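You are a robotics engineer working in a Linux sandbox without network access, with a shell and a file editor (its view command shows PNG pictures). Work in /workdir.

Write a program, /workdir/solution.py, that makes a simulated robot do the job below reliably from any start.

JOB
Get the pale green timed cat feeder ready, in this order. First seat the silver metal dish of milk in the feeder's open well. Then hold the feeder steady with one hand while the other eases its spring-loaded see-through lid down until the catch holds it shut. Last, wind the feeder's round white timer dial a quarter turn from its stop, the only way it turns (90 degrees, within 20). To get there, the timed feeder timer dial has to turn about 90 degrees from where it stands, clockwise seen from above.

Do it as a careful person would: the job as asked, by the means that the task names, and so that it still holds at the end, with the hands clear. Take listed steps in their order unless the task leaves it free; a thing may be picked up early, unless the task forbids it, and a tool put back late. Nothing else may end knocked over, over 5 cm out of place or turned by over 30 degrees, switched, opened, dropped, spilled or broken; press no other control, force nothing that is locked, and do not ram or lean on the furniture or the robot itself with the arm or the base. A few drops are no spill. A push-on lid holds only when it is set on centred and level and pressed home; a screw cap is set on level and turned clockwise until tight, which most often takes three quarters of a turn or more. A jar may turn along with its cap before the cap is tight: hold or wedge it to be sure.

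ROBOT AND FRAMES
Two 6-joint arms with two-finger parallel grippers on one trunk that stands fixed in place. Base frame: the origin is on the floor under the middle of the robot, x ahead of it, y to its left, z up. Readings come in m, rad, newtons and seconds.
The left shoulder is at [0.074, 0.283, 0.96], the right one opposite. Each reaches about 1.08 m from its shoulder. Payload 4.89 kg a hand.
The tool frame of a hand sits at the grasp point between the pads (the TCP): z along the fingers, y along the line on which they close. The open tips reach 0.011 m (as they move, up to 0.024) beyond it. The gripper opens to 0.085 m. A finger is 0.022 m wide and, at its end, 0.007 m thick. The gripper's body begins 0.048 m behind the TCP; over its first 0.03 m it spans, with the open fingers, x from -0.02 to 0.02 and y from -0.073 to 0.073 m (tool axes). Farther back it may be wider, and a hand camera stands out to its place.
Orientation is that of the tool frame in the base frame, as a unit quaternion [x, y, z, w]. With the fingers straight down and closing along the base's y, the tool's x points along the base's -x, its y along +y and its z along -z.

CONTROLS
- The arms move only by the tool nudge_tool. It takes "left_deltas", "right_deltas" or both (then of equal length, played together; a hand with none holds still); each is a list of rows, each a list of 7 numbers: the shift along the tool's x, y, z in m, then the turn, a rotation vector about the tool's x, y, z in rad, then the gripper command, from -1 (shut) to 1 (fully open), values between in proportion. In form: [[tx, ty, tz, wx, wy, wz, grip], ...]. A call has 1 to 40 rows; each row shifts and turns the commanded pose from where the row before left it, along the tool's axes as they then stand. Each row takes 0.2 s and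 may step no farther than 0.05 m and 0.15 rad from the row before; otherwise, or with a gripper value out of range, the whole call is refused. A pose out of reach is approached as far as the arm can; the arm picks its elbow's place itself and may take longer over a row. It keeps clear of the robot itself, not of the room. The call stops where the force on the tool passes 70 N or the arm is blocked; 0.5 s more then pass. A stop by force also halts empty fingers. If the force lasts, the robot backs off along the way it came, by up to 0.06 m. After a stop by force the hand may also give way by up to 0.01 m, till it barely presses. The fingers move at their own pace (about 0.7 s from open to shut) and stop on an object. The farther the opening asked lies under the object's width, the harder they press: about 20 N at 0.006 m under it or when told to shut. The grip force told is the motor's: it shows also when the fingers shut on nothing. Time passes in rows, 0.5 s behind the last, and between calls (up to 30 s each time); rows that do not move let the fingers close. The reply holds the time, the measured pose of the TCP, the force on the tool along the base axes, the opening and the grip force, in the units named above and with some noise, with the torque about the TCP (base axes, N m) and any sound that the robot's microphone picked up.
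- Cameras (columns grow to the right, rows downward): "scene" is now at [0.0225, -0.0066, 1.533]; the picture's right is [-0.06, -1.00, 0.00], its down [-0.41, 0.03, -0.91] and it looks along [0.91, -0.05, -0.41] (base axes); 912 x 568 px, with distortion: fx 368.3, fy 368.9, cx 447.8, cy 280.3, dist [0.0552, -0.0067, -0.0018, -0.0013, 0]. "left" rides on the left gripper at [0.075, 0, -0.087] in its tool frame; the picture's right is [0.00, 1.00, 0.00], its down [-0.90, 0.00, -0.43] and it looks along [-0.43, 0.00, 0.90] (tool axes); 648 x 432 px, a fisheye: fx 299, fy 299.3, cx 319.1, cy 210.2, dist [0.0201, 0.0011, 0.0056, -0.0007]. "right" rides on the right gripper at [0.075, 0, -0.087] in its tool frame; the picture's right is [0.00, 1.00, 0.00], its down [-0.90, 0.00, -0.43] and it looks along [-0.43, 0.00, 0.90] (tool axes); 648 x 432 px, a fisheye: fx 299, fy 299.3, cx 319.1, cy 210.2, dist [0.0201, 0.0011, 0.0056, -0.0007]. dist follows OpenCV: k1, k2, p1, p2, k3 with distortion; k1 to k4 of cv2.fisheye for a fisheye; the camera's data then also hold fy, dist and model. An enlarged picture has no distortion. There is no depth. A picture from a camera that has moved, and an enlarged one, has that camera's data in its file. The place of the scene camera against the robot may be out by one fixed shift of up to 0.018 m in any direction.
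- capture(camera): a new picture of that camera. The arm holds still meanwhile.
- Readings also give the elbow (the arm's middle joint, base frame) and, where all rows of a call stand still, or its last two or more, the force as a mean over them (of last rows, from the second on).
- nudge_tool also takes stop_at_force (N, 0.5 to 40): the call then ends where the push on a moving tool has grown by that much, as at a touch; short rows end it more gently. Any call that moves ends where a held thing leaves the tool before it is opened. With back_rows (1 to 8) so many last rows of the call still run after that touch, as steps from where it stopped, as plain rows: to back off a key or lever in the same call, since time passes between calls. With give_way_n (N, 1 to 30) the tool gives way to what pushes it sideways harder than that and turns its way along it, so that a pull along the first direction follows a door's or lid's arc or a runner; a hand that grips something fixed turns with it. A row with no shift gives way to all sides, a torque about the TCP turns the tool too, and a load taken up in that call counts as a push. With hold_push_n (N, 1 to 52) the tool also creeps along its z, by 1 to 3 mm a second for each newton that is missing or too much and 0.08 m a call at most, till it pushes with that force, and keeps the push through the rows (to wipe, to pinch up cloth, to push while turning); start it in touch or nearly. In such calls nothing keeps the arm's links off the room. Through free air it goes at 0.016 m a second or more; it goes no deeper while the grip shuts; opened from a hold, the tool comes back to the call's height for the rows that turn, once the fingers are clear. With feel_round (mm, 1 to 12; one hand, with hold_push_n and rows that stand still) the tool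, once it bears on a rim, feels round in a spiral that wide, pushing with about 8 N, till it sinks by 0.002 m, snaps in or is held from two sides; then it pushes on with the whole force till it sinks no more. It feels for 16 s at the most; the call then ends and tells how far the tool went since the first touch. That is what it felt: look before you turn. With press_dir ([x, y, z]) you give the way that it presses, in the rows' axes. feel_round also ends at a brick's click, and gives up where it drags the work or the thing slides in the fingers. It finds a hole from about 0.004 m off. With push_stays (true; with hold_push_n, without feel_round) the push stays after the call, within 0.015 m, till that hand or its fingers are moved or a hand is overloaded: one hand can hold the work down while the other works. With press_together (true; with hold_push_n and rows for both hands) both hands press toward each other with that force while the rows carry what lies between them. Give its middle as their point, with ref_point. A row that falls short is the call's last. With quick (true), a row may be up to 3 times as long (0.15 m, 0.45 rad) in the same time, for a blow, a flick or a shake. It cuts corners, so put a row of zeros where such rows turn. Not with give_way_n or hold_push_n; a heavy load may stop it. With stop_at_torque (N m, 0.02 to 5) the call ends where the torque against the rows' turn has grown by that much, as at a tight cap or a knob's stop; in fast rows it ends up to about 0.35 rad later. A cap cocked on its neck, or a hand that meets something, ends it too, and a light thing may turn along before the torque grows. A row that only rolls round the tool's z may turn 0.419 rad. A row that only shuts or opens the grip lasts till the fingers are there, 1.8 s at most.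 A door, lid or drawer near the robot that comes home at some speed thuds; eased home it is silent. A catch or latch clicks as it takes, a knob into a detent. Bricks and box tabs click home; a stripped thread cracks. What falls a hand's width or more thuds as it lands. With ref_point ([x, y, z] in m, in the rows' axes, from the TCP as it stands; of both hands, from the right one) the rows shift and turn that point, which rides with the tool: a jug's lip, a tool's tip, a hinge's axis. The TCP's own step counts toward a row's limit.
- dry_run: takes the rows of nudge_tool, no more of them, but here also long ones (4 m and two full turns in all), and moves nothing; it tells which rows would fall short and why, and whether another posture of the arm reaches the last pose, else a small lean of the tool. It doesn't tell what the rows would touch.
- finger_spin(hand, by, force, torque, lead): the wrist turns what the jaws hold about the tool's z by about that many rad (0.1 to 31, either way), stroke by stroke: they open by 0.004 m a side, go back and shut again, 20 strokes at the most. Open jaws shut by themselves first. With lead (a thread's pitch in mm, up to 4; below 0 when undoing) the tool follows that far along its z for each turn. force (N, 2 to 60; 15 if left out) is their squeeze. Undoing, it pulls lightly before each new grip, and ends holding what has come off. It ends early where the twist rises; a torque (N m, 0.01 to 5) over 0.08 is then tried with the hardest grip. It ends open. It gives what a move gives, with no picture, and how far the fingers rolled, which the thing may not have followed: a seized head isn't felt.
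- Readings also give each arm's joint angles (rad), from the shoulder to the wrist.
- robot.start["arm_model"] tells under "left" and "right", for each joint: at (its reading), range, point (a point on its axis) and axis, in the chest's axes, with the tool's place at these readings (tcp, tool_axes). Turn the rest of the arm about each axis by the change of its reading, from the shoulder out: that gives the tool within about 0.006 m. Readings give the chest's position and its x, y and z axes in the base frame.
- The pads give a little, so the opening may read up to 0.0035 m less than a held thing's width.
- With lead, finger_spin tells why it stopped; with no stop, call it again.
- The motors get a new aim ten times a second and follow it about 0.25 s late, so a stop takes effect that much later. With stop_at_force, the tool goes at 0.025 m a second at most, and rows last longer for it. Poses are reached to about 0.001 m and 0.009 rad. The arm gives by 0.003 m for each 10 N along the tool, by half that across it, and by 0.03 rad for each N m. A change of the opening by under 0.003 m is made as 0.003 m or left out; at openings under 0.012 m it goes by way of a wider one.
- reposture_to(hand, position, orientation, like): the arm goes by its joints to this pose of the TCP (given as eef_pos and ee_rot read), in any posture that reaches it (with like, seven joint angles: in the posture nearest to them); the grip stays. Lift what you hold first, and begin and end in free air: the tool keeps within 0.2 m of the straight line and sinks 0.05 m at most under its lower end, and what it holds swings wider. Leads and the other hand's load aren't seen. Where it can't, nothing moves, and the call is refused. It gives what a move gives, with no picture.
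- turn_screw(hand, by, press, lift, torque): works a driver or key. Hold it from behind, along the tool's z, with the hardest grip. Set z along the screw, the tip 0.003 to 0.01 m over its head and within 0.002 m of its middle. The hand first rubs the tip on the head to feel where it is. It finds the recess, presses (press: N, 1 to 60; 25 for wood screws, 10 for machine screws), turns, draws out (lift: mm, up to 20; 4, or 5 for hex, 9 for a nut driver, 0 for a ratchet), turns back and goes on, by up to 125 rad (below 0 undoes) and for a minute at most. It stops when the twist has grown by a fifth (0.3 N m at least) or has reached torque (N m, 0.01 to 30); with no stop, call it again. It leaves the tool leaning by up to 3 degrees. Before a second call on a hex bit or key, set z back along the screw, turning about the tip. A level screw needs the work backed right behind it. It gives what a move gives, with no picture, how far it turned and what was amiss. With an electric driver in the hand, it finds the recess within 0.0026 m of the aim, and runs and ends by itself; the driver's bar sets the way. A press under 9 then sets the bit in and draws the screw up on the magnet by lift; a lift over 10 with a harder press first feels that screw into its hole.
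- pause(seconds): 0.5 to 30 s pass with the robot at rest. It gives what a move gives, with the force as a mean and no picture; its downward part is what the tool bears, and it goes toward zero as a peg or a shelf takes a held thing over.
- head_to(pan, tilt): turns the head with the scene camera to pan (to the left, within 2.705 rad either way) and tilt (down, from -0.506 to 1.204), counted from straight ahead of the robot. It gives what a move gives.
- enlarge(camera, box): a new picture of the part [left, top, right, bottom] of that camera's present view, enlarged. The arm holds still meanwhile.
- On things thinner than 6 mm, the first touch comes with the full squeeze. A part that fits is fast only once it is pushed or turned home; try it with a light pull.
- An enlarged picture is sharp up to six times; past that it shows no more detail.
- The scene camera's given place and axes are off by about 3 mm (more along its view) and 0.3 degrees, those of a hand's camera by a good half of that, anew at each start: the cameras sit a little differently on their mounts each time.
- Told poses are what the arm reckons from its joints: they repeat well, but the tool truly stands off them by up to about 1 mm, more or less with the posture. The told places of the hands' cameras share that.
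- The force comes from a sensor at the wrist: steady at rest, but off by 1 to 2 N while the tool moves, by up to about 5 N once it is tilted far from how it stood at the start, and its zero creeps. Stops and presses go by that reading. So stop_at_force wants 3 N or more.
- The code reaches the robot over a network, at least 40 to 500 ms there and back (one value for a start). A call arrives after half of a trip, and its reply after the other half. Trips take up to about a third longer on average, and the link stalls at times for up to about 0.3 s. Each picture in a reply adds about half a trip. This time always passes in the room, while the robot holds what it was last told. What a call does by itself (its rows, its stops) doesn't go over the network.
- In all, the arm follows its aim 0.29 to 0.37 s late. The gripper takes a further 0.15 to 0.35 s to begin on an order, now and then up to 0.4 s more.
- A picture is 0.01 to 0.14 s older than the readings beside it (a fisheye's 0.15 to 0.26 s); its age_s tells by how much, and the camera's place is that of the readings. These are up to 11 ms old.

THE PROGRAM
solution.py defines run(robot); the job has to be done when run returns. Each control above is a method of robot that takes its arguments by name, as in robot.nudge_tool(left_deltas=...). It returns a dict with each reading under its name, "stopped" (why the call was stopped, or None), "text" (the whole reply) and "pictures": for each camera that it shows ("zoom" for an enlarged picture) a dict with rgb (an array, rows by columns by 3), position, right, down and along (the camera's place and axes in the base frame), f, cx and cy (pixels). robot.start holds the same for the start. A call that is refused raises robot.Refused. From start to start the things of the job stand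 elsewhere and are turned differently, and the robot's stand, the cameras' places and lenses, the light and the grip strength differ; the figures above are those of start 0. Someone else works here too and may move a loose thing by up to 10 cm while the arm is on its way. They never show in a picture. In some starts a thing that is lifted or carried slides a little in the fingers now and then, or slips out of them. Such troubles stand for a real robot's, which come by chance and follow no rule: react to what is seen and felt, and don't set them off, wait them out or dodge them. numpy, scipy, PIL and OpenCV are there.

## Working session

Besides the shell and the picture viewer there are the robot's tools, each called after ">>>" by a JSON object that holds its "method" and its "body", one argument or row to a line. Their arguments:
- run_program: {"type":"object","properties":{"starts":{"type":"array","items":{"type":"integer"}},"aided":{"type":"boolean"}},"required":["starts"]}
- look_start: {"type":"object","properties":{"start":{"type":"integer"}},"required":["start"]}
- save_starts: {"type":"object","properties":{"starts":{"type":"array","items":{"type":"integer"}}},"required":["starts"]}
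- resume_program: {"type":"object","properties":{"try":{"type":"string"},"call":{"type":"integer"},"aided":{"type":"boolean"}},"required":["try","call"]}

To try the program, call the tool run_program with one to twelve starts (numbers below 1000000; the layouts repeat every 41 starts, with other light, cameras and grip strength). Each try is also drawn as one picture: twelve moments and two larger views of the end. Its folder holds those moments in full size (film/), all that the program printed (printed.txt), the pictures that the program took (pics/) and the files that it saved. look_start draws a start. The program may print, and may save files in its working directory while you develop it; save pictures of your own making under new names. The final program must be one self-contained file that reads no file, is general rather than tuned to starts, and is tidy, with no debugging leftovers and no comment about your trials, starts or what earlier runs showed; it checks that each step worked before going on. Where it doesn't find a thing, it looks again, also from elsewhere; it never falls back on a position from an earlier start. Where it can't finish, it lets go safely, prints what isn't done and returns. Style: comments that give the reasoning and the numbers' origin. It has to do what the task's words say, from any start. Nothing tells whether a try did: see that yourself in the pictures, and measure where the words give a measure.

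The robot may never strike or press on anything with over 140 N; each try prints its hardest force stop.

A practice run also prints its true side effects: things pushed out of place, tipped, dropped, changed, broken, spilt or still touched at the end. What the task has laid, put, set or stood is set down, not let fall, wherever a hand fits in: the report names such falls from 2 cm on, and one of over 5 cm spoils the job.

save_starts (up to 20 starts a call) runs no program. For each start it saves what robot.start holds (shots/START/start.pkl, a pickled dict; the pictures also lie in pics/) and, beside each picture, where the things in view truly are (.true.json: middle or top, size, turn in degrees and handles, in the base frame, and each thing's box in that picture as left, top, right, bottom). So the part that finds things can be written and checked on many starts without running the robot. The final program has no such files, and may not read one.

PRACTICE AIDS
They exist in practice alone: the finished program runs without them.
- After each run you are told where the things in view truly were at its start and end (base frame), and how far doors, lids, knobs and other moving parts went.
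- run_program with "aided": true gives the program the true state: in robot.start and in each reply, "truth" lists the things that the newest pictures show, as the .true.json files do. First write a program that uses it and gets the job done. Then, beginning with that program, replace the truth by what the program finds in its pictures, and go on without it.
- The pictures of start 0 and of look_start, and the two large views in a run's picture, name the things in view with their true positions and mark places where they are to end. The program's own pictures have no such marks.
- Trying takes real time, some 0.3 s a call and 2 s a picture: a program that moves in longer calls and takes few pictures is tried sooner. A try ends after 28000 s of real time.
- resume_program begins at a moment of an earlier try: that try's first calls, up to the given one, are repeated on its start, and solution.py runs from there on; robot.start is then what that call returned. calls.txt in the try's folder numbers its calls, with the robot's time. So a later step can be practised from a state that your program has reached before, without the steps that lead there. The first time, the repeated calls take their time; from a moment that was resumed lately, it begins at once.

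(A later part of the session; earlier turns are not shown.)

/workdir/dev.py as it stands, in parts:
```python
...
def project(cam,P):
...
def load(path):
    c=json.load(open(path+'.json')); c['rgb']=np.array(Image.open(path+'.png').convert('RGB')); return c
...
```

View /workdir/v.png

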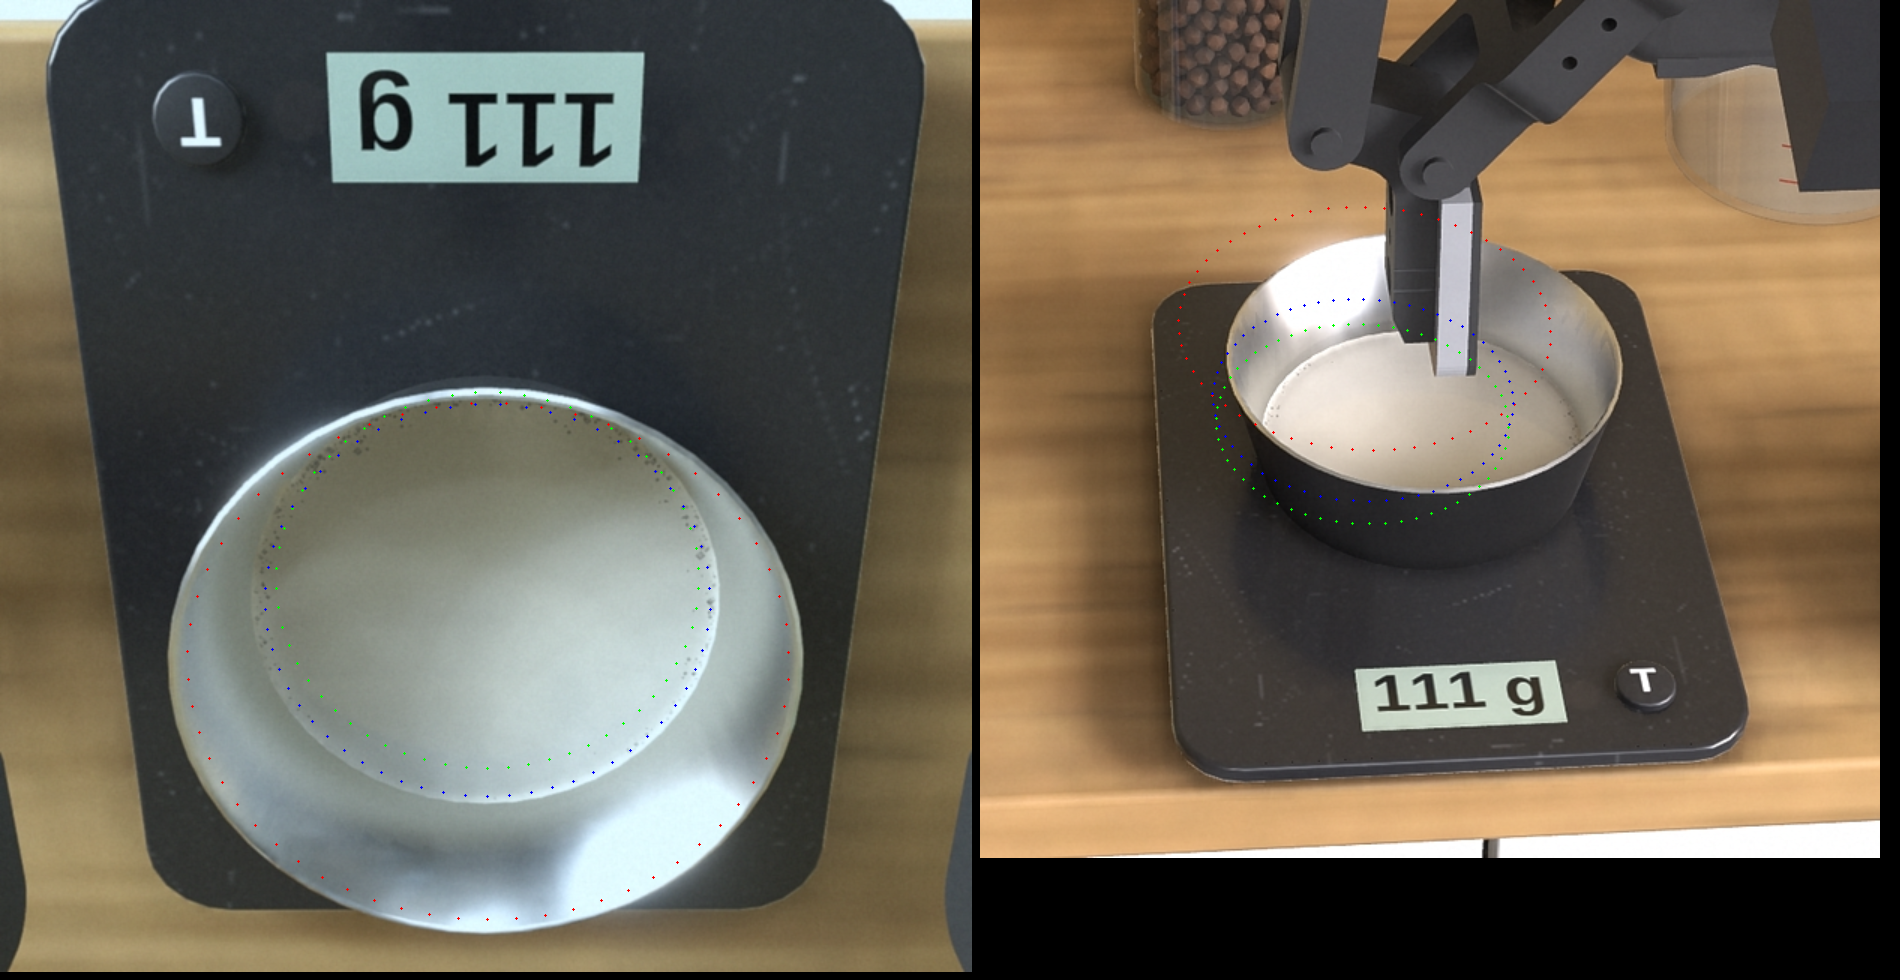

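```bash
cd /workdir; cat > solution.py <<'E'
import numpy as np, pickle
from scipy.spatial.transform import Rotation as Rot
def down(yaw):
    c,s=np.cos(yaw),np.sin(yaw)
    return np.array([[-c,-s,0],[-s,c,0],[0,0,-1.]])
def rv(*a): return Rot.from_rotvec(np.radians(a)).as_matrix()
class A:
    def __init__(s,robot):
        s.r=robot; s.last=robot.start
    def pose(s,h): return np.array(s.last[h+'_eef_pos']),Rot.from_quat(s.last[h+'_ee_rot']).as_matrix()
    def go(s,h,p,R,g=1,**k):
        p0,R0=s.pose(h); p=np.array(p)
        w=Rot.from_matrix(R0.T@R).as_rotvec()
        n=int(max(1,np.ceil(np.linalg.norm(p-p0)/0.04),np.ceil(np.linalg.norm(w)/0.13)))
        rows=[];Rc=R0
        for i in range(n):
            rows.append([*(Rc.T@(p-p0)/n),*(w/n),g]); Rc=Rc@Rot.from_rotvec(w/n).as_matrix()
        rows+=[[0]*6+[g]]*3
        s.last=s.r.nudge_tool(**{h+'_deltas':[[float(x) for x in r] for r in rows]},**k)
        print(h,s.last['stopped'],s.last[h+'_eef_pos'],s.last[h+'_ee_rot'],s.last[h+'_grip_width'])
def run(robot):
    a=A(robot)
    robot.head_to(pan=0,tilt=0.43)
    Rb=rv(0,25,0)
    for yaw,g in ((0,-1),(np.pi/2,-1),(np.pi/2,1)):
        a.go('right',[0.5,0,1.2],Rb@down(yaw),g)
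        robot.enlarge(camera='scene',box=[330,170,570,400])
    a.go('right',[0.5,-0.3,1.2],down(0))
    a.go('left',[0.80,0.22,1.0],down(0))
    robot.capture(camera='left')
    robot.enlarge(camera='left',box=[190,60,450,340])
    robot.enlarge(camera='left',box=[320,110,410,200])
    a.go('left',[0.72,0.22,0.95],rv(0,-35,0)@down(0))
    robot.capture(camera='left')
    robot.enlarge(camera='left',box=[200,100,440,330])
    a.go('left',[0.6,0.35,1.15],down(0))
    a.go('right',[0.86,-0.0,0.96],rv(0,0,55)@rv(0,-40,0)@down(0))
    robot.capture(camera='right')
    robot.enlarge(camera='right',box=[150,20,490,330])
E
```

```text
(no output)
```

>>> {"method": "run_program", "body": {
  "starts": [0],
  "aided": true
}}

```text
start 0: the program ran to its end; ended at 27 s after 19 calls; force stops 0; side effects: none; picture: runs/005_start0/film.png
truly, at the start (base frame, m): feeder dish middle [0.846, -0.1, 0.838], turned -90.0 degrees; timed feeder well top [0.916, 0.218, 0.811], turned -90.0 degrees; timed feeder middle [0.876, 0.218, 0.83], turned -90.0 degrees; timed feeder lid middle [1.018, 0.217, 0.942], turned to 105.0 degrees (shut 0.0, open 105.0); timed feeder timer dial middle [0.793, 0.253, 0.872], turned to 0.0 degrees (shut 0.0, open 240.0)
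truly, at the end (base frame, m): feeder dish middle [0.846, -0.1, 0.838], turned -90.0 degrees; timed feeder well top [0.916, 0.218, 0.811], turned -90.0 degrees; timed feeder middle [0.876, 0.218, 0.83], turned -90.0 degrees; timed feeder lid middle [1.018, 0.217, 0.942], turned to 105.0 degrees (shut 0.0, open 105.0); timed feeder timer dial middle [0.793, 0.253, 0.872], turned to 0.0 degrees (shut 0.0, open 240.0); food scale middle [0.828, -0.1, 0.809], turned -90.0 degrees; timed feeder catch key middle [0.796, 0.168, 0.863], slid to -0.0 (shut 0.0, open 0.002); food scale tare button middle [0.742, -0.155, 0.819], slid to -0.0 (shut 0.0, open 0.002); kibble jar middle [1.087, -0.05, 0.87], turned -90.0 degrees; water jug middle [1.028, -0.28, 0.872], turned -90.0 degrees; food bowl middle [0.788, -0.31, 0.821], turned -90.0 degrees
truly, parts that move: timed feeder lid turns from 0 (shut) to 105 (open) degrees: 105 at the start, 105 to 105 on the way, 105 at the end; timed feeder timer dial turns from 0 (shut) to 240 (open) degrees: 0 at the start, 0 to 0 on the way, 0 at the end; timed feeder catch key slides from 0 (shut) to 2 (open) mm: -0 at the start, -0 to -0 on the way, -0 at the end; food scale tare button slides from 0 (shut) to 2 (open) mm: -0 at the start, -0 to -0 on the way, -0 at the end
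right None [0.4999, 0.0001, 1.2002] [-0.001, 0.976, -0.001, -0.217] 0.0
right None [0.5, 0.0, 1.2004] [-0.688, 0.692, 0.155, -0.154] 0.0
right None [0.5001, -0.0003, 1.1996] [0.692, -0.69, -0.151, 0.151] 0.0848
right None [0.5004, -0.3004, 1.2004] [0.0, 1.0, 0.001, 0.0] 0.0848
left None [0.8001, 0.2198, 1.0001] [0.0, 1.0, 0.0, 0.0] 0.0852
left None [0.7205, 0.22, 0.9507] [0.001, 0.954, 0.002, 0.3] 0.0852
left None [0.5992, 0.35, 1.1489] [-0.001, 1.0, -0.003, 0.001] 0.0852
right None [0.8599, -0.0004, 0.9593] [-0.434, 0.833, 0.158, 0.304] 0.0848
```

```bash
cd /workdir; ls runs/005_start0/pics/*.png; python3 - <<'E'
from dev import *
import glob
from scipy.spatial.transform import Rotation as Rot
fs=sorted(glob.glob('runs/005_start0/pics/*zoom.png'))
qs=[[-0.001, 0.976, -0.001, -0.217],[-0.688, 0.692, 0.155, -0.154],[0.692, -0.69, -0.151, 0.151]]
out=[]
for f,q,ax in zip(fs[:3],qs,(1,0,0)):
    c=load(f[:-4]); R=Rot.from_quat(q).as_matrix()
    zs=np.arange(-0.3,0.06,0.0004); us=np.arange(-0.12,0.12,0.0004)
    Z,U=np.meshgrid(zs,us,indexing='ij')
    P=np.array([.5,0,1.2])+Z[...,None]*R[:,2]+U[...,None]*R[:,ax]
    uv=project(c,P).astype(np.float32); a=cv2.remap(c['rgb'],uv[...,0],uv[...,1],1)
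    a=(255*(a/255.)**0.6).astype(np.uint8)
    a[::50,::4]=(255,0,0); a[::4,::50]=(255,0,0); a[750,:]=(0,0,255); a[:,300]=(0,0,255)
    out.append(a)
Image.fromarray(np.hstack(out)).save('v.png')
im=Image.new('RGB',(1400,1400))
for i,f in enumerate(fs[3:]):
    a=Image.open(f); a.thumbnail((700,700)); im.paste(a,((i%2)*700,(i//2)*700))
im.save('v1.png')
E
```

```text
runs/005_start0/pics/000_left.png
runs/005_start0/pics/000_right.png
runs/005_start0/pics/000_scene.png
runs/005_start0/pics/003_zoom.png
runs/005_start0/pics/006_zoom.png
runs/005_start0/pics/008_zoom.png
runs/005_start0/pics/012_left.png
runs/005_start0/pics/013_zoom.png
runs/005_start0/pics/014_zoom.png
runs/005_start0/pics/017_left.png
runs/005_start0/pics/018_zoom.png
runs/005_start0/pics/022_right.png
runs/005_start0/pics/023_zoom.png
```

View /workdir/v.png

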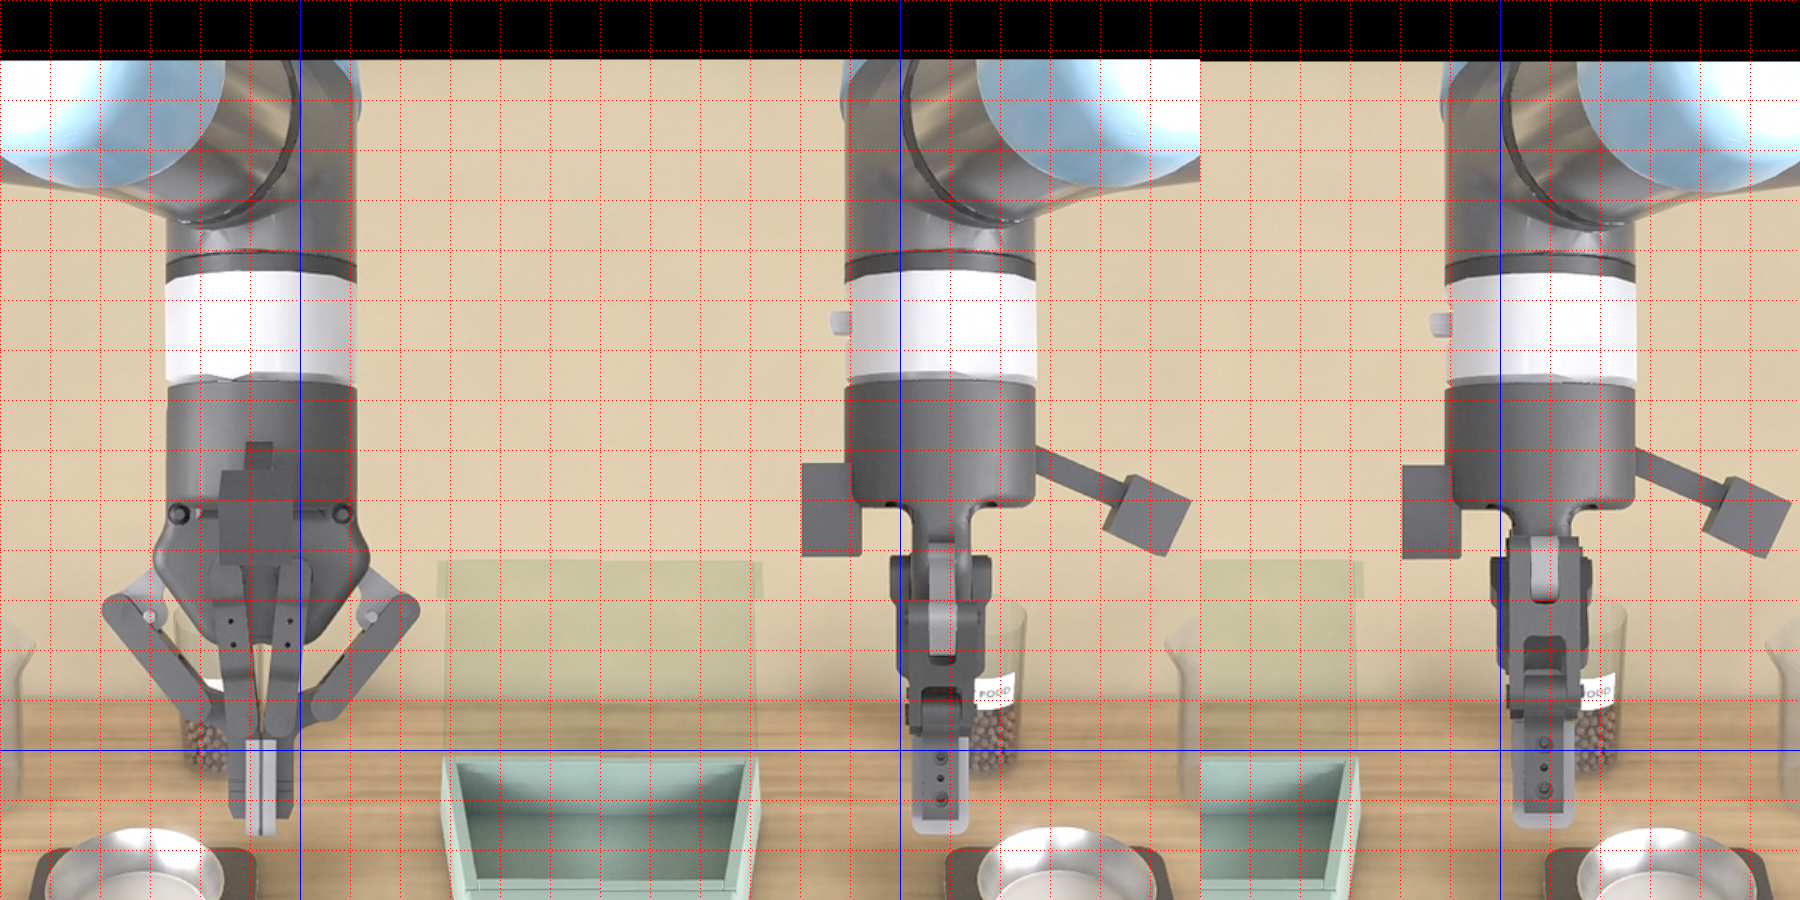

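View /workdir/v1.png

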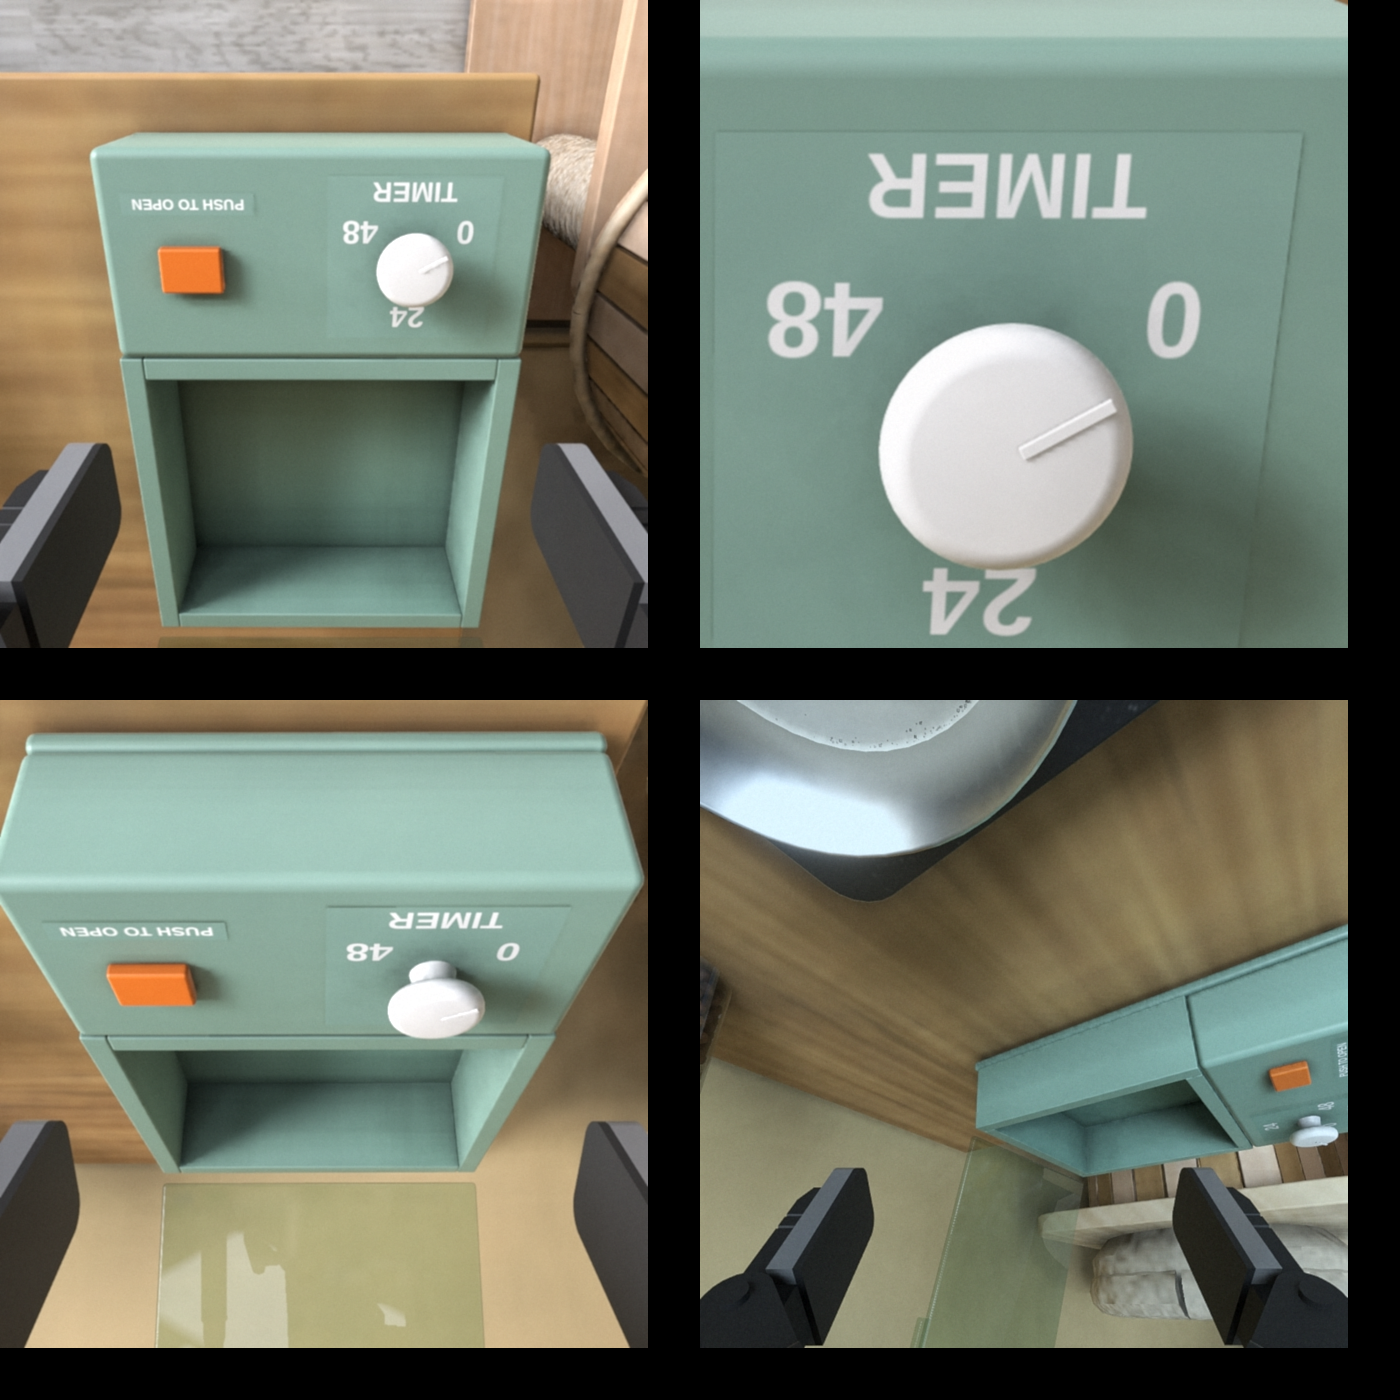

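```bash
cd /workdir; python3 - <<'E'
from dev import *
def circ(c,r,z): 
    a=np.linspace(0,2*np.pi,40); return np.stack([c[0]+r*np.cos(a),c[1]+r*np.sin(a),0*a+z],1)
def F(P): P=np.array(P,float); return np.stack([.876+P[...,1],.218-P[...,0],P[...,2]],-1)
def draw(im,cam,P,col,k):
    for p in project(cam,P): cv2.circle(im,(int((p[0]+.5)*k),int((p[1]+.5)*k)),1,col,-1)
def rect(x0,x1,y0,y1,z):
    c=np.array([[x0,y0,z],[x1,y0,z],[x1,y1,z],[x0,y1,z],[x0,y0,z]]); return np.vstack([np.linspace(c[i],c[i+1],25) for i in range(4)])
def lid(x0,x1,r0,r1,a=105):
    q=rect(x0,x1,r0,r1,0); a=np.radians(a); return np.stack([q[:,0],.121-q[:,1]*np.cos(a),.865+q[:,1]*np.sin(a)],1)
out=[]
for n in ('005_start0/pics/013_zoom','005_start0/pics/018_zoom','005_start0/pics/023_zoom','004_start0/pics/004_left'):
    c=load('runs/'+n); k=1.4; im=cv2.resize(c['rgb'],None,fx=k,fy=k)
    draw(im,c,F(rect(-.085,.085,-.125,.12,.861)),(255,0,0),k)
    draw(im,c,F(rect(-.075,.075,-.03,.11,.861)),(0,0,255),k)
    draw(im,c,F(rect(-.075,.075,-.03,.11,.811)),(255,255,0),k)
    draw(im,c,F(rect(-.085,.085,-.125,.12,.8)),(255,0,255),k)
    draw(im,c,F(rect(.038,.062,-.089,-.071,.866)),(0,0,0),k)
    draw(im,c,F(circ((-.035,-.083),.014,.879)),(255,0,0),k)
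    draw(im,c,F(lid(-.083,.083,0,.155)),(255,0,0),k)
    out.append(im)
im=Image.new('RGB',(1820,1820))
for i,a in enumerate(out): im.paste(Image.fromarray(a),((i%2)*910,(i//2)*910))
im.save('v.png')
E
```

```text
(no output)
```

View /workdir/v.png

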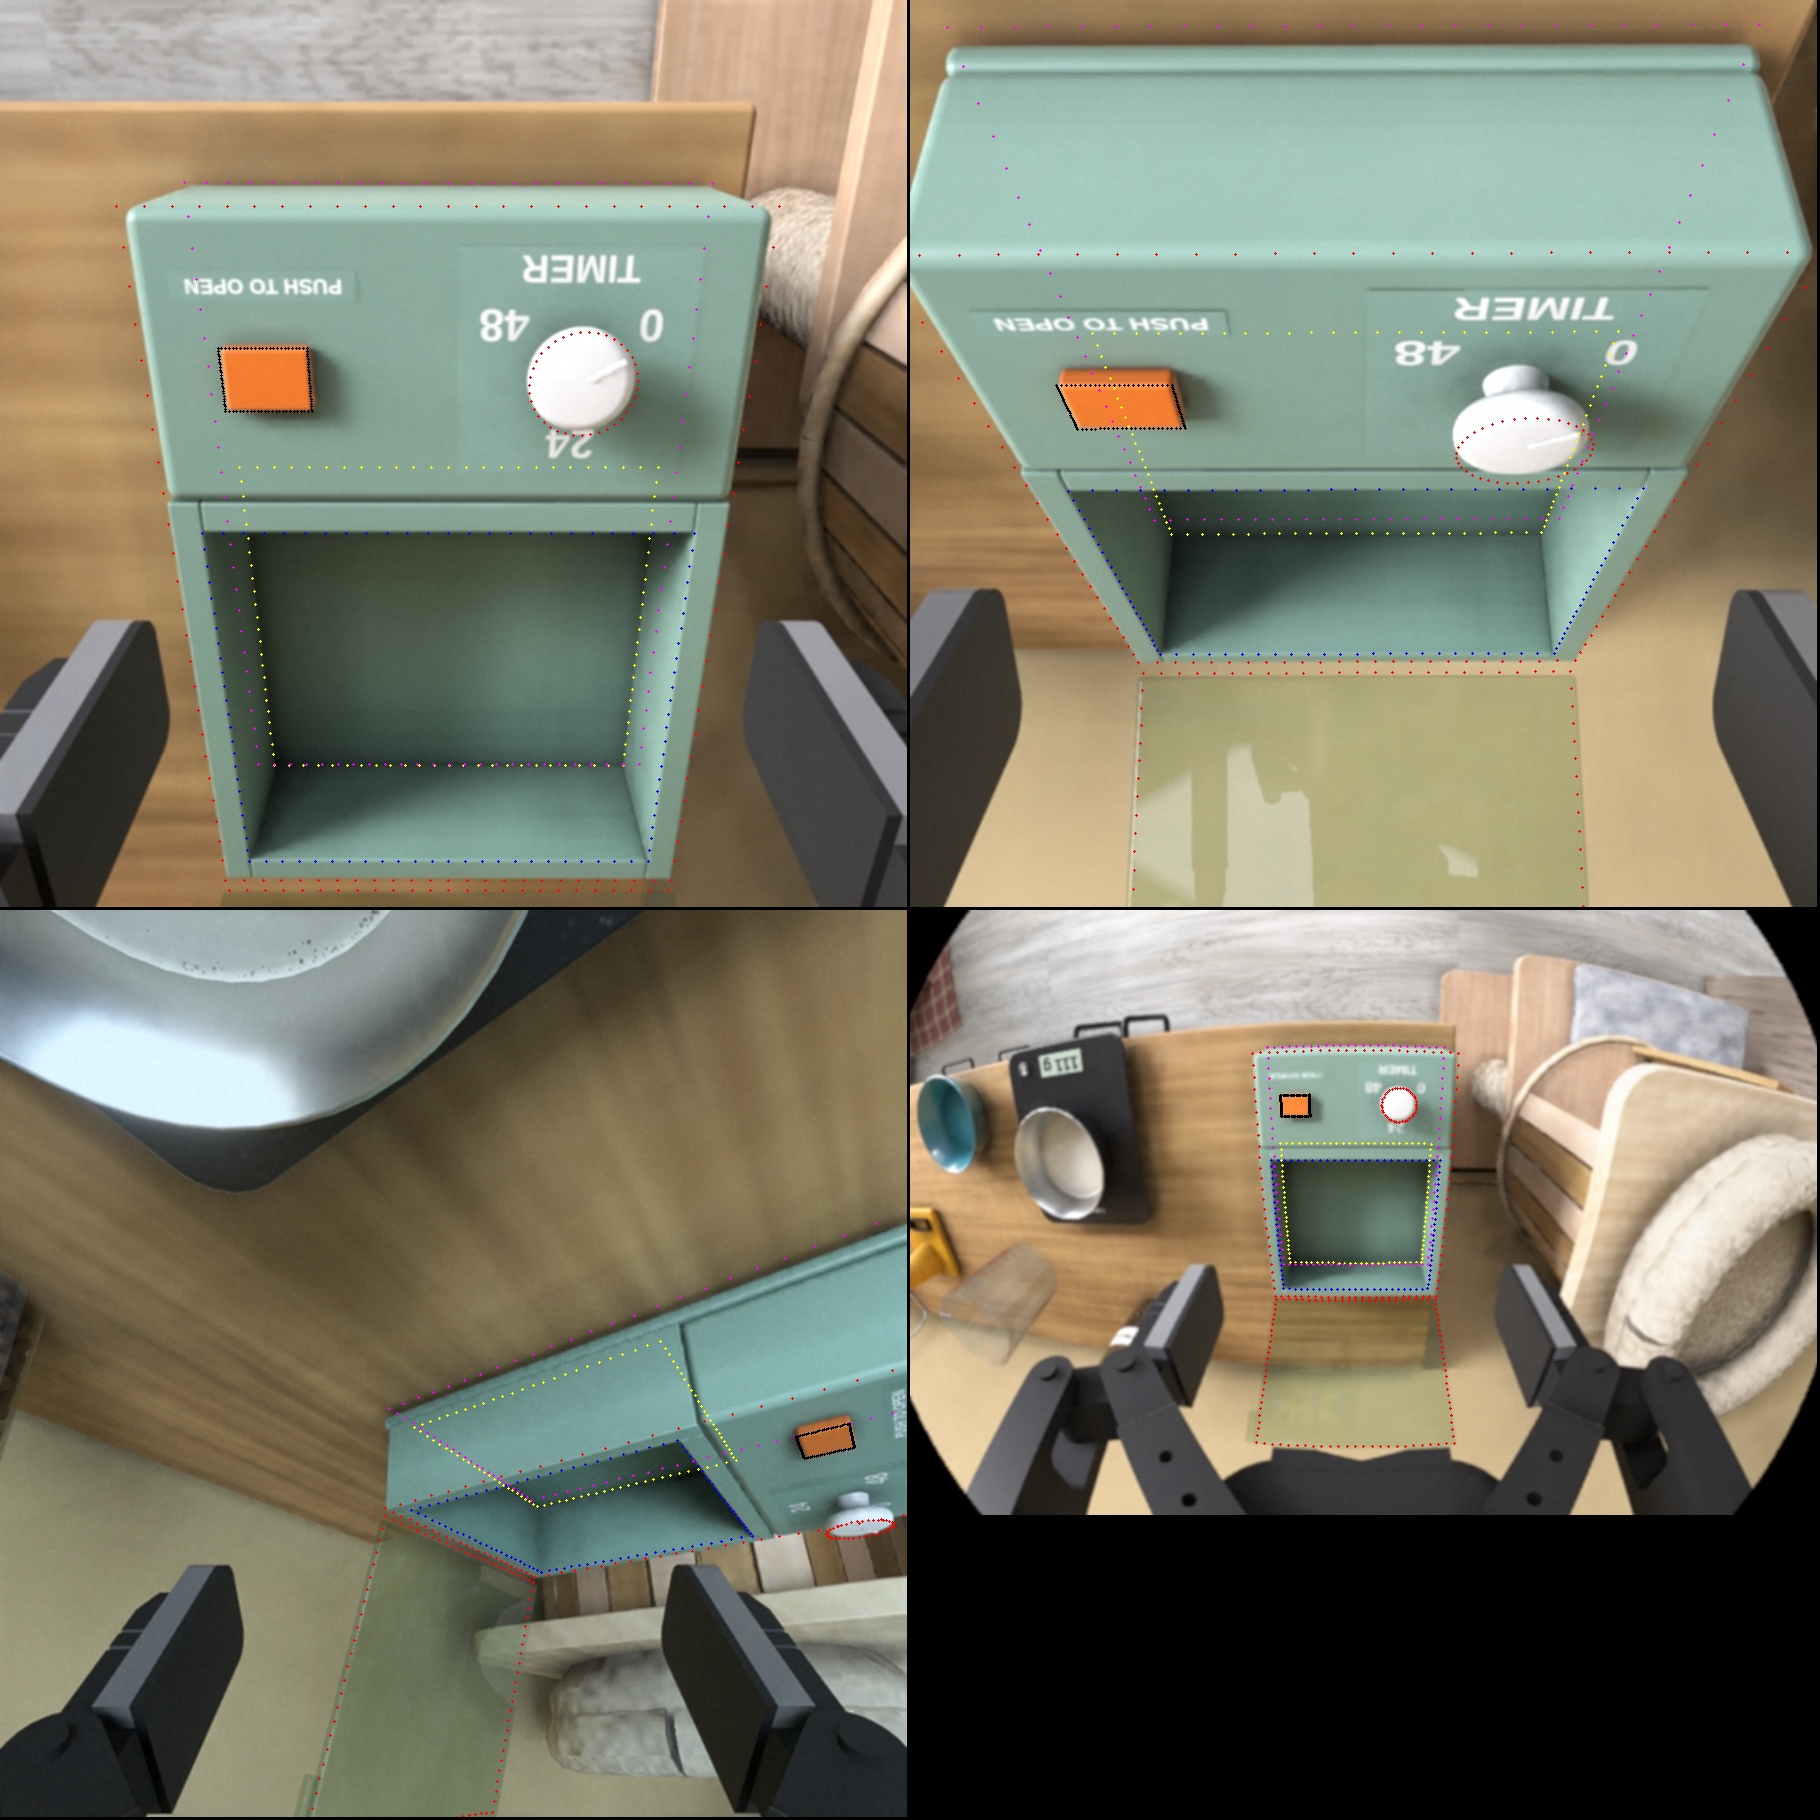

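```bash
cd /workdir; cat > solution.py <<'E'
import numpy as np, pickle
from scipy.spatial.transform import Rotation as Rot
UP=np.array([0,0,1.])
def down(yaw):
    c,s=np.cos(yaw),np.sin(yaw)
    return np.array([[-c,-s,0],[-s,c,0],[0,0,-1.]])
def rv(*a): return Rot.from_rotvec(np.radians(a)).as_matrix()
class A:
    def __init__(s,robot):
        s.r=robot; s.last=robot.start
    def pose(s,h): return np.array(s.last[h+'_eef_pos']),Rot.from_quat(s.last[h+'_ee_rot']).as_matrix()
    def go(s,h,p,R,g=1,step=0.04,tail=0,**k):
        p0,R0=s.pose(h); p=np.array(p)
        w=Rot.from_matrix(R0.T@R).as_rotvec()
        n=int(max(1,np.ceil(np.linalg.norm(p-p0)/step),np.ceil(np.linalg.norm(w)/(step*3.3))))
        rows=[];Rc=R0
        for i in range(n):
            rows.append([*(Rc.T@(p-p0)/n),*(w/n),g]); Rc=Rc@Rot.from_rotvec(w/n).as_matrix()
        rows+=[[0]*6+[g]]*tail
        s.last=s.r.nudge_tool(**{h+'_deltas':[[float(x) for x in r] for r in rows]},**k)
        s.show(h)
    def show(s,h):
        L=s.last
        std=('stopped','text','time_s','truth','pictures','chest position','chest axes','head pan, tilt')
        ex={k:v for k,v in L.items() if k not in std and not k.startswith(('left_','right_')) and 'joints allow' not in k}
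        print(L['time_s'],h,L['stopped'],L[h+'_eef_pos'],'w',L[h+'_grip_width'],L[h+'_grip_force'],'F',L[h+'_wrist_force'],L[h+'_wrist_torque'],ex)
    def look(s,*names):
        r=s.r.capture(camera='scene')
        for t in r['truth']:
            if t['name'] in names: print('   ',{k:v for k,v in t.items() if k in('name','centre','yaw','tilt','now')})
def grasp(c,az,al=17.5,depth=0.018):
    e=np.array([np.cos(az),np.sin(az),0]); al=np.radians(al)
    z=-(UP*np.cos(al)+e*np.sin(al)); y=e*np.cos(al)-UP*np.sin(al); R=np.stack([np.cross(y,z),y,z],1)
    return np.array(c)+0.0622*e+z*(depth-0.024),R
def run(robot):
    a=A(robot)
    a.go('right',[0.5,-0.35,1.15],down(0))
    p,R=grasp([.846,-.1,.858],np.radians(125))
    a.go('left',p-0.08*R[:,2],R,-0.3); robot.capture(camera='left')
    a.go('left',p,R,-0.3,step=0.01,tail=2); robot.capture(camera='left')
    a.go('left',p,R,-1,tail=5); a.look('feeder dish')
    a.go('left',p+[0,0,.06],R,-1,step=0.01,tail=3); a.look('feeder dish'); robot.capture(camera='left'); robot.enlarge(camera='scene',box=[400,300,540,440])
    p,R=grasp([.916,.218,.851],np.radians(135))
    a.go('left',p+[0,0,.067],R,-1,step=0.015,tail=3); a.look('feeder dish'); robot.capture(camera='left')
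    a.go('left',p+[0,0,.01],R,-1,step=0.01,tail=3,stop_at_force=5); a.look('feeder dish')
    a.go('left',p+[0,0,-.005],R,-1,step=0.002,stop_at_force=4); a.look('feeder dish'); robot.capture(camera='left');robot.enlarge(camera='scene',box=[290,300,430,440])
    p,R=a.pose('left')
    a.go('left',p,R,-0.75,tail=4); a.look('feeder dish')
    a.go('left',p-0.08*R[:,2],R,-0.75,step=0.01); a.look('feeder dish','timed feeder')
    a.go('left',[0.85,0.25,1.1],down(0),-1)
    # hold
    Rh=rv(0,0,40)@rv(0,-40,0)@down(np.radians(90))
    tip=np.array([.765,.195,.861])
    a.go('right',tip+[0,0,.06]-0.024*Rh[:,2],Rh,-1)
    a.go('right',tip-0.024*Rh[:,2],Rh,-1,step=0.005,stop_at_force=4)
    a.last=robot.nudge_tool(right_deltas=[[0,0,0,0,0,0,-1]]*5,hold_push_n=10,push_stays=True,press_dir=[float(x) for x in Rh.T@-UP]); a.show('right')
    a.look('timed feeder')
    Rl=rv(0,0,-15)@rv(0,-35,0)@down(np.radians(-90))
    def tipat(d,r=0.14): d=np.radians(d); return np.array([.997-r*np.cos(d),.27,.865+r*np.sin(d)])-0.02*Rl[:,2]
    a.go('left',tipat(122,0.19),Rl,-1)
    a.go('left',tipat(122),Rl,-1,step=0.01); robot.enlarge(camera='scene',box=[260,240,460,440])
    for d in list(range(112,10,-10))+[8,6]:
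        a.go('left',tipat(d),Rl,-1,step=0.01,tail=2); a.look('timed feeder lid')
    a.go('left',tipat(-2),Rl,-1,step=0.002,stop_at_force=10); a.look('timed feeder lid','timed feeder'); a.show('right')
    a.go('left',tipat(25),Rl,-1,step=0.01,tail=2); a.look('timed feeder lid','timed feeder')
    a.go('left',[0.75,0.3,1.05],down(0),0.1)
    a.go('right',tip+[0,0,.08]-0.024*Rh[:,2],Rh,-1)
    a.go('right',[0.5,-0.35,1.15],down(0))
    d=np.array([.793,.253,.89])
    a.go('left',d+[0,0,.05],down(0.78),0.1); robot.capture(camera='left')
    a.go('left',d,down(0.78),0.1,step=0.01)
    a.go('left',d,down(0.78),-1,tail=5);a.look('timed feeder timer dial')
    for k in range(1,4):
        a.go('left',d,down(0.78-k*0.52),-1,step=0.02,tail=3);a.look('timed feeder timer dial','timed feeder')
    a.go('left',d,down(-0.78),0.1,tail=5)
    a.go('left',d+[0,0,.08],down(-0.78),0.1);robot.capture(camera='left')
    robot.pause(seconds=20);a.look('timed feeder timer dial','timed feeder')
E
```

```text
(no output)
```

>>> {"method": "run_program", "body": {
  "starts": [0],
  "aided": true
}}

```text
start 0: the program ran to its end; ended at 131 s after 81 calls; force stops 0; side effects: none; picture: runs/006_start0/film.png
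truly, at the start (base frame, m): feeder dish middle [0.846, -0.1, 0.838], turned -90.0 degrees; timed feeder well top [0.916, 0.218, 0.811], turned -90.0 degrees; timed feeder middle [0.876, 0.218, 0.83], turned -90.0 degrees; timed feeder lid middle [1.018, 0.217, 0.942], turned to 105.0 degrees (shut 0.0, open 105.0); timed feeder timer dial middle [0.793, 0.253, 0.872], turned to 0.0 degrees (shut 0.0, open 240.0)
truly, at the end (base frame, m): feeder dish middle [0.845, -0.097, 0.838], turned -91.0 degrees; timed feeder well top [0.916, 0.218, 0.811], turned -90.0 degrees; timed feeder middle [0.876, 0.218, 0.83], turned -90.0 degrees; timed feeder lid middle [0.981, 0.217, 0.943], turned to 78.4 degrees (shut 0.0, open 105.0); timed feeder timer dial middle [0.793, 0.253, 0.872], turned to 7.1 degrees (shut 0.0, open 240.0); timed feeder catch key middle [0.796, 0.168, 0.863], slid to -0.0 (shut 0.0, open 0.002); food scale middle [0.828, -0.1, 0.809], turned -90.0 degrees; kibble jar middle [1.087, -0.05, 0.87], turned -90.0 degrees; food scale tare button middle [0.742, -0.155, 0.819], slid to -0.0 (shut 0.0, open 0.002); food bowl middle [0.788, -0.31, 0.821], turned -90.0 degrees; cat basket middle [0.965, 0.665, 0.947], turned -90.0 degrees
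truly, parts that move: timed feeder lid turns from 0 (shut) to 105 (open) degrees: 105 at the start, -0 to 105 on the way, 78.4 at the end; timed feeder timer dial turns from 0 (shut) to 240 (open) degrees: 0 at the start, 0 to 89 on the way, 7.1 at the end; food scale tare button slides from 0 (shut) to 2 (open) mm: -0 at the start, -0 to -0 on the way, -0 at the end; timed feeder catch key slides from 0 (shut) to 2 (open) mm: -0 at the start, -0 to -0 on the way, -0 at the end
right stopped in row 9 (left hand): the force on the tool changed by as much as was asked; the commanded pose now lies on the row's line, as far along as the tool got [0.7532, 0.1848, 0.8821] w 0.0 14.3 F [-2.2, -0.3, 10.7] [-0.1, -0.16, -0.13] {'stopped in row 9 (left hand)': "the force on the tool changed by as much as was asked; the commanded pose now lies on the row's line, as far along as the tool got"}
81.2 left None [0.8596, 0.2725, 0.9392] w 0.0 15.8 F [-1.9, -0.7, -0.9] [0.04, -0.36, 0.08] {}
    {'name': 'timed feeder', 'centre': [0.876, 0.218, 0.83], 'yaw': -90.0, 'tilt': 0}
    {'name': 'timed feeder lid', 'centre': [0.917, 0.217, 0.865], 'now': -0.0}
85.2 left None [0.7503, 0.3002, 1.0501] w 0.0472 0.0 F [0.2, -0.4, -0.5] [0.07, 0.04, 0.01] {}
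86.3 right None [0.7537, 0.1854, 0.9541] w 0.0 14.6 F [-1.2, 1.1, 0.7] [-0.13, -0.12, -0.17] {}
90.7 right None [0.5016, -0.3495, 1.152] w 0.0848 0.1 F [-0.5, -0.2, 0.1] [0.02, -0.07, 0.0] {}
92.6 left None [0.7926, 0.2529, 0.9404] w 0.0472 0.0 F [0.2, 0.4, 0.2] [-0.06, 0.03, 0.02] {}
94.8 left None [0.7937, 0.2531, 0.8899] w 0.0472 0.1 F [-0.2, -0.2, 0.1] [0.02, -0.05, 0.02] {}
97.3 left None [0.793, 0.2534, 0.8899] w 0.0276 19.8 F [0.4, -0.1, 0.0] [-0.06, -0.2, 0.01] {}
    {'name': 'timed feeder timer dial', 'centre': [0.793, 0.253, 0.872], 'now': -0.0}
100.5 left None [0.793, 0.2533, 0.8898] w 0.0276 20.0 F [0.9, -0.5, -0.2] [0.24, 0.09, 0.04] {}
    {'name': 'timed feeder', 'centre': [0.876, 0.218, 0.83], 'yaw': -90.0, 'tilt': 0}
    {'name': 'timed feeder timer dial', 'centre': [0.793, 0.253, 0.872], 'now': 29.6}
103.6 left None [0.7931, 0.2532, 0.8898] w 0.0276 19.4 F [-0.2, -0.6, 0.0] [0.29, -0.08, 0.02] {}
    {'name': 'timed feeder', 'centre': [0.876, 0.218, 0.83], 'yaw': -90.0, 'tilt': 0}
    {'name': 'timed feeder timer dial', 'centre': [0.793, 0.253, 0.872], 'now': 59.2}
106.7 left None [0.7931, 0.2531, 0.8897] w 0.0276 20.0 F [0.0, -0.6, -0.1] [0.24, -0.09, 0.02] {}
    {'name': 'timed feeder', 'centre': [0.876, 0.218, 0.83], 'yaw': -90.0, 'tilt': 0}
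    {'name': 'timed feeder timer dial', 'centre': [0.793, 0.253, 0.872], 'now': 88.9}
108.9 left None [0.7931, 0.2531, 0.8897] w 0.0468 0.1 F [0.2, 0.1, 0.0] [0.01, 0.01, 0.01] {}
110.3 left None [0.793, 0.2531, 0.9703] w 0.0468 0.0 F [-0.2, 0.5, -0.4] [-0.06, -0.05, 0.01] {}
    {'name': 'timed feeder', 'centre': [0.876, 0.218, 0.83], 'yaw': -90.0, 'tilt': 0}
    {'name': 'timed feeder timer dial', 'centre': [0.793, 0.253, 0.872], 'now': 7.1}
```

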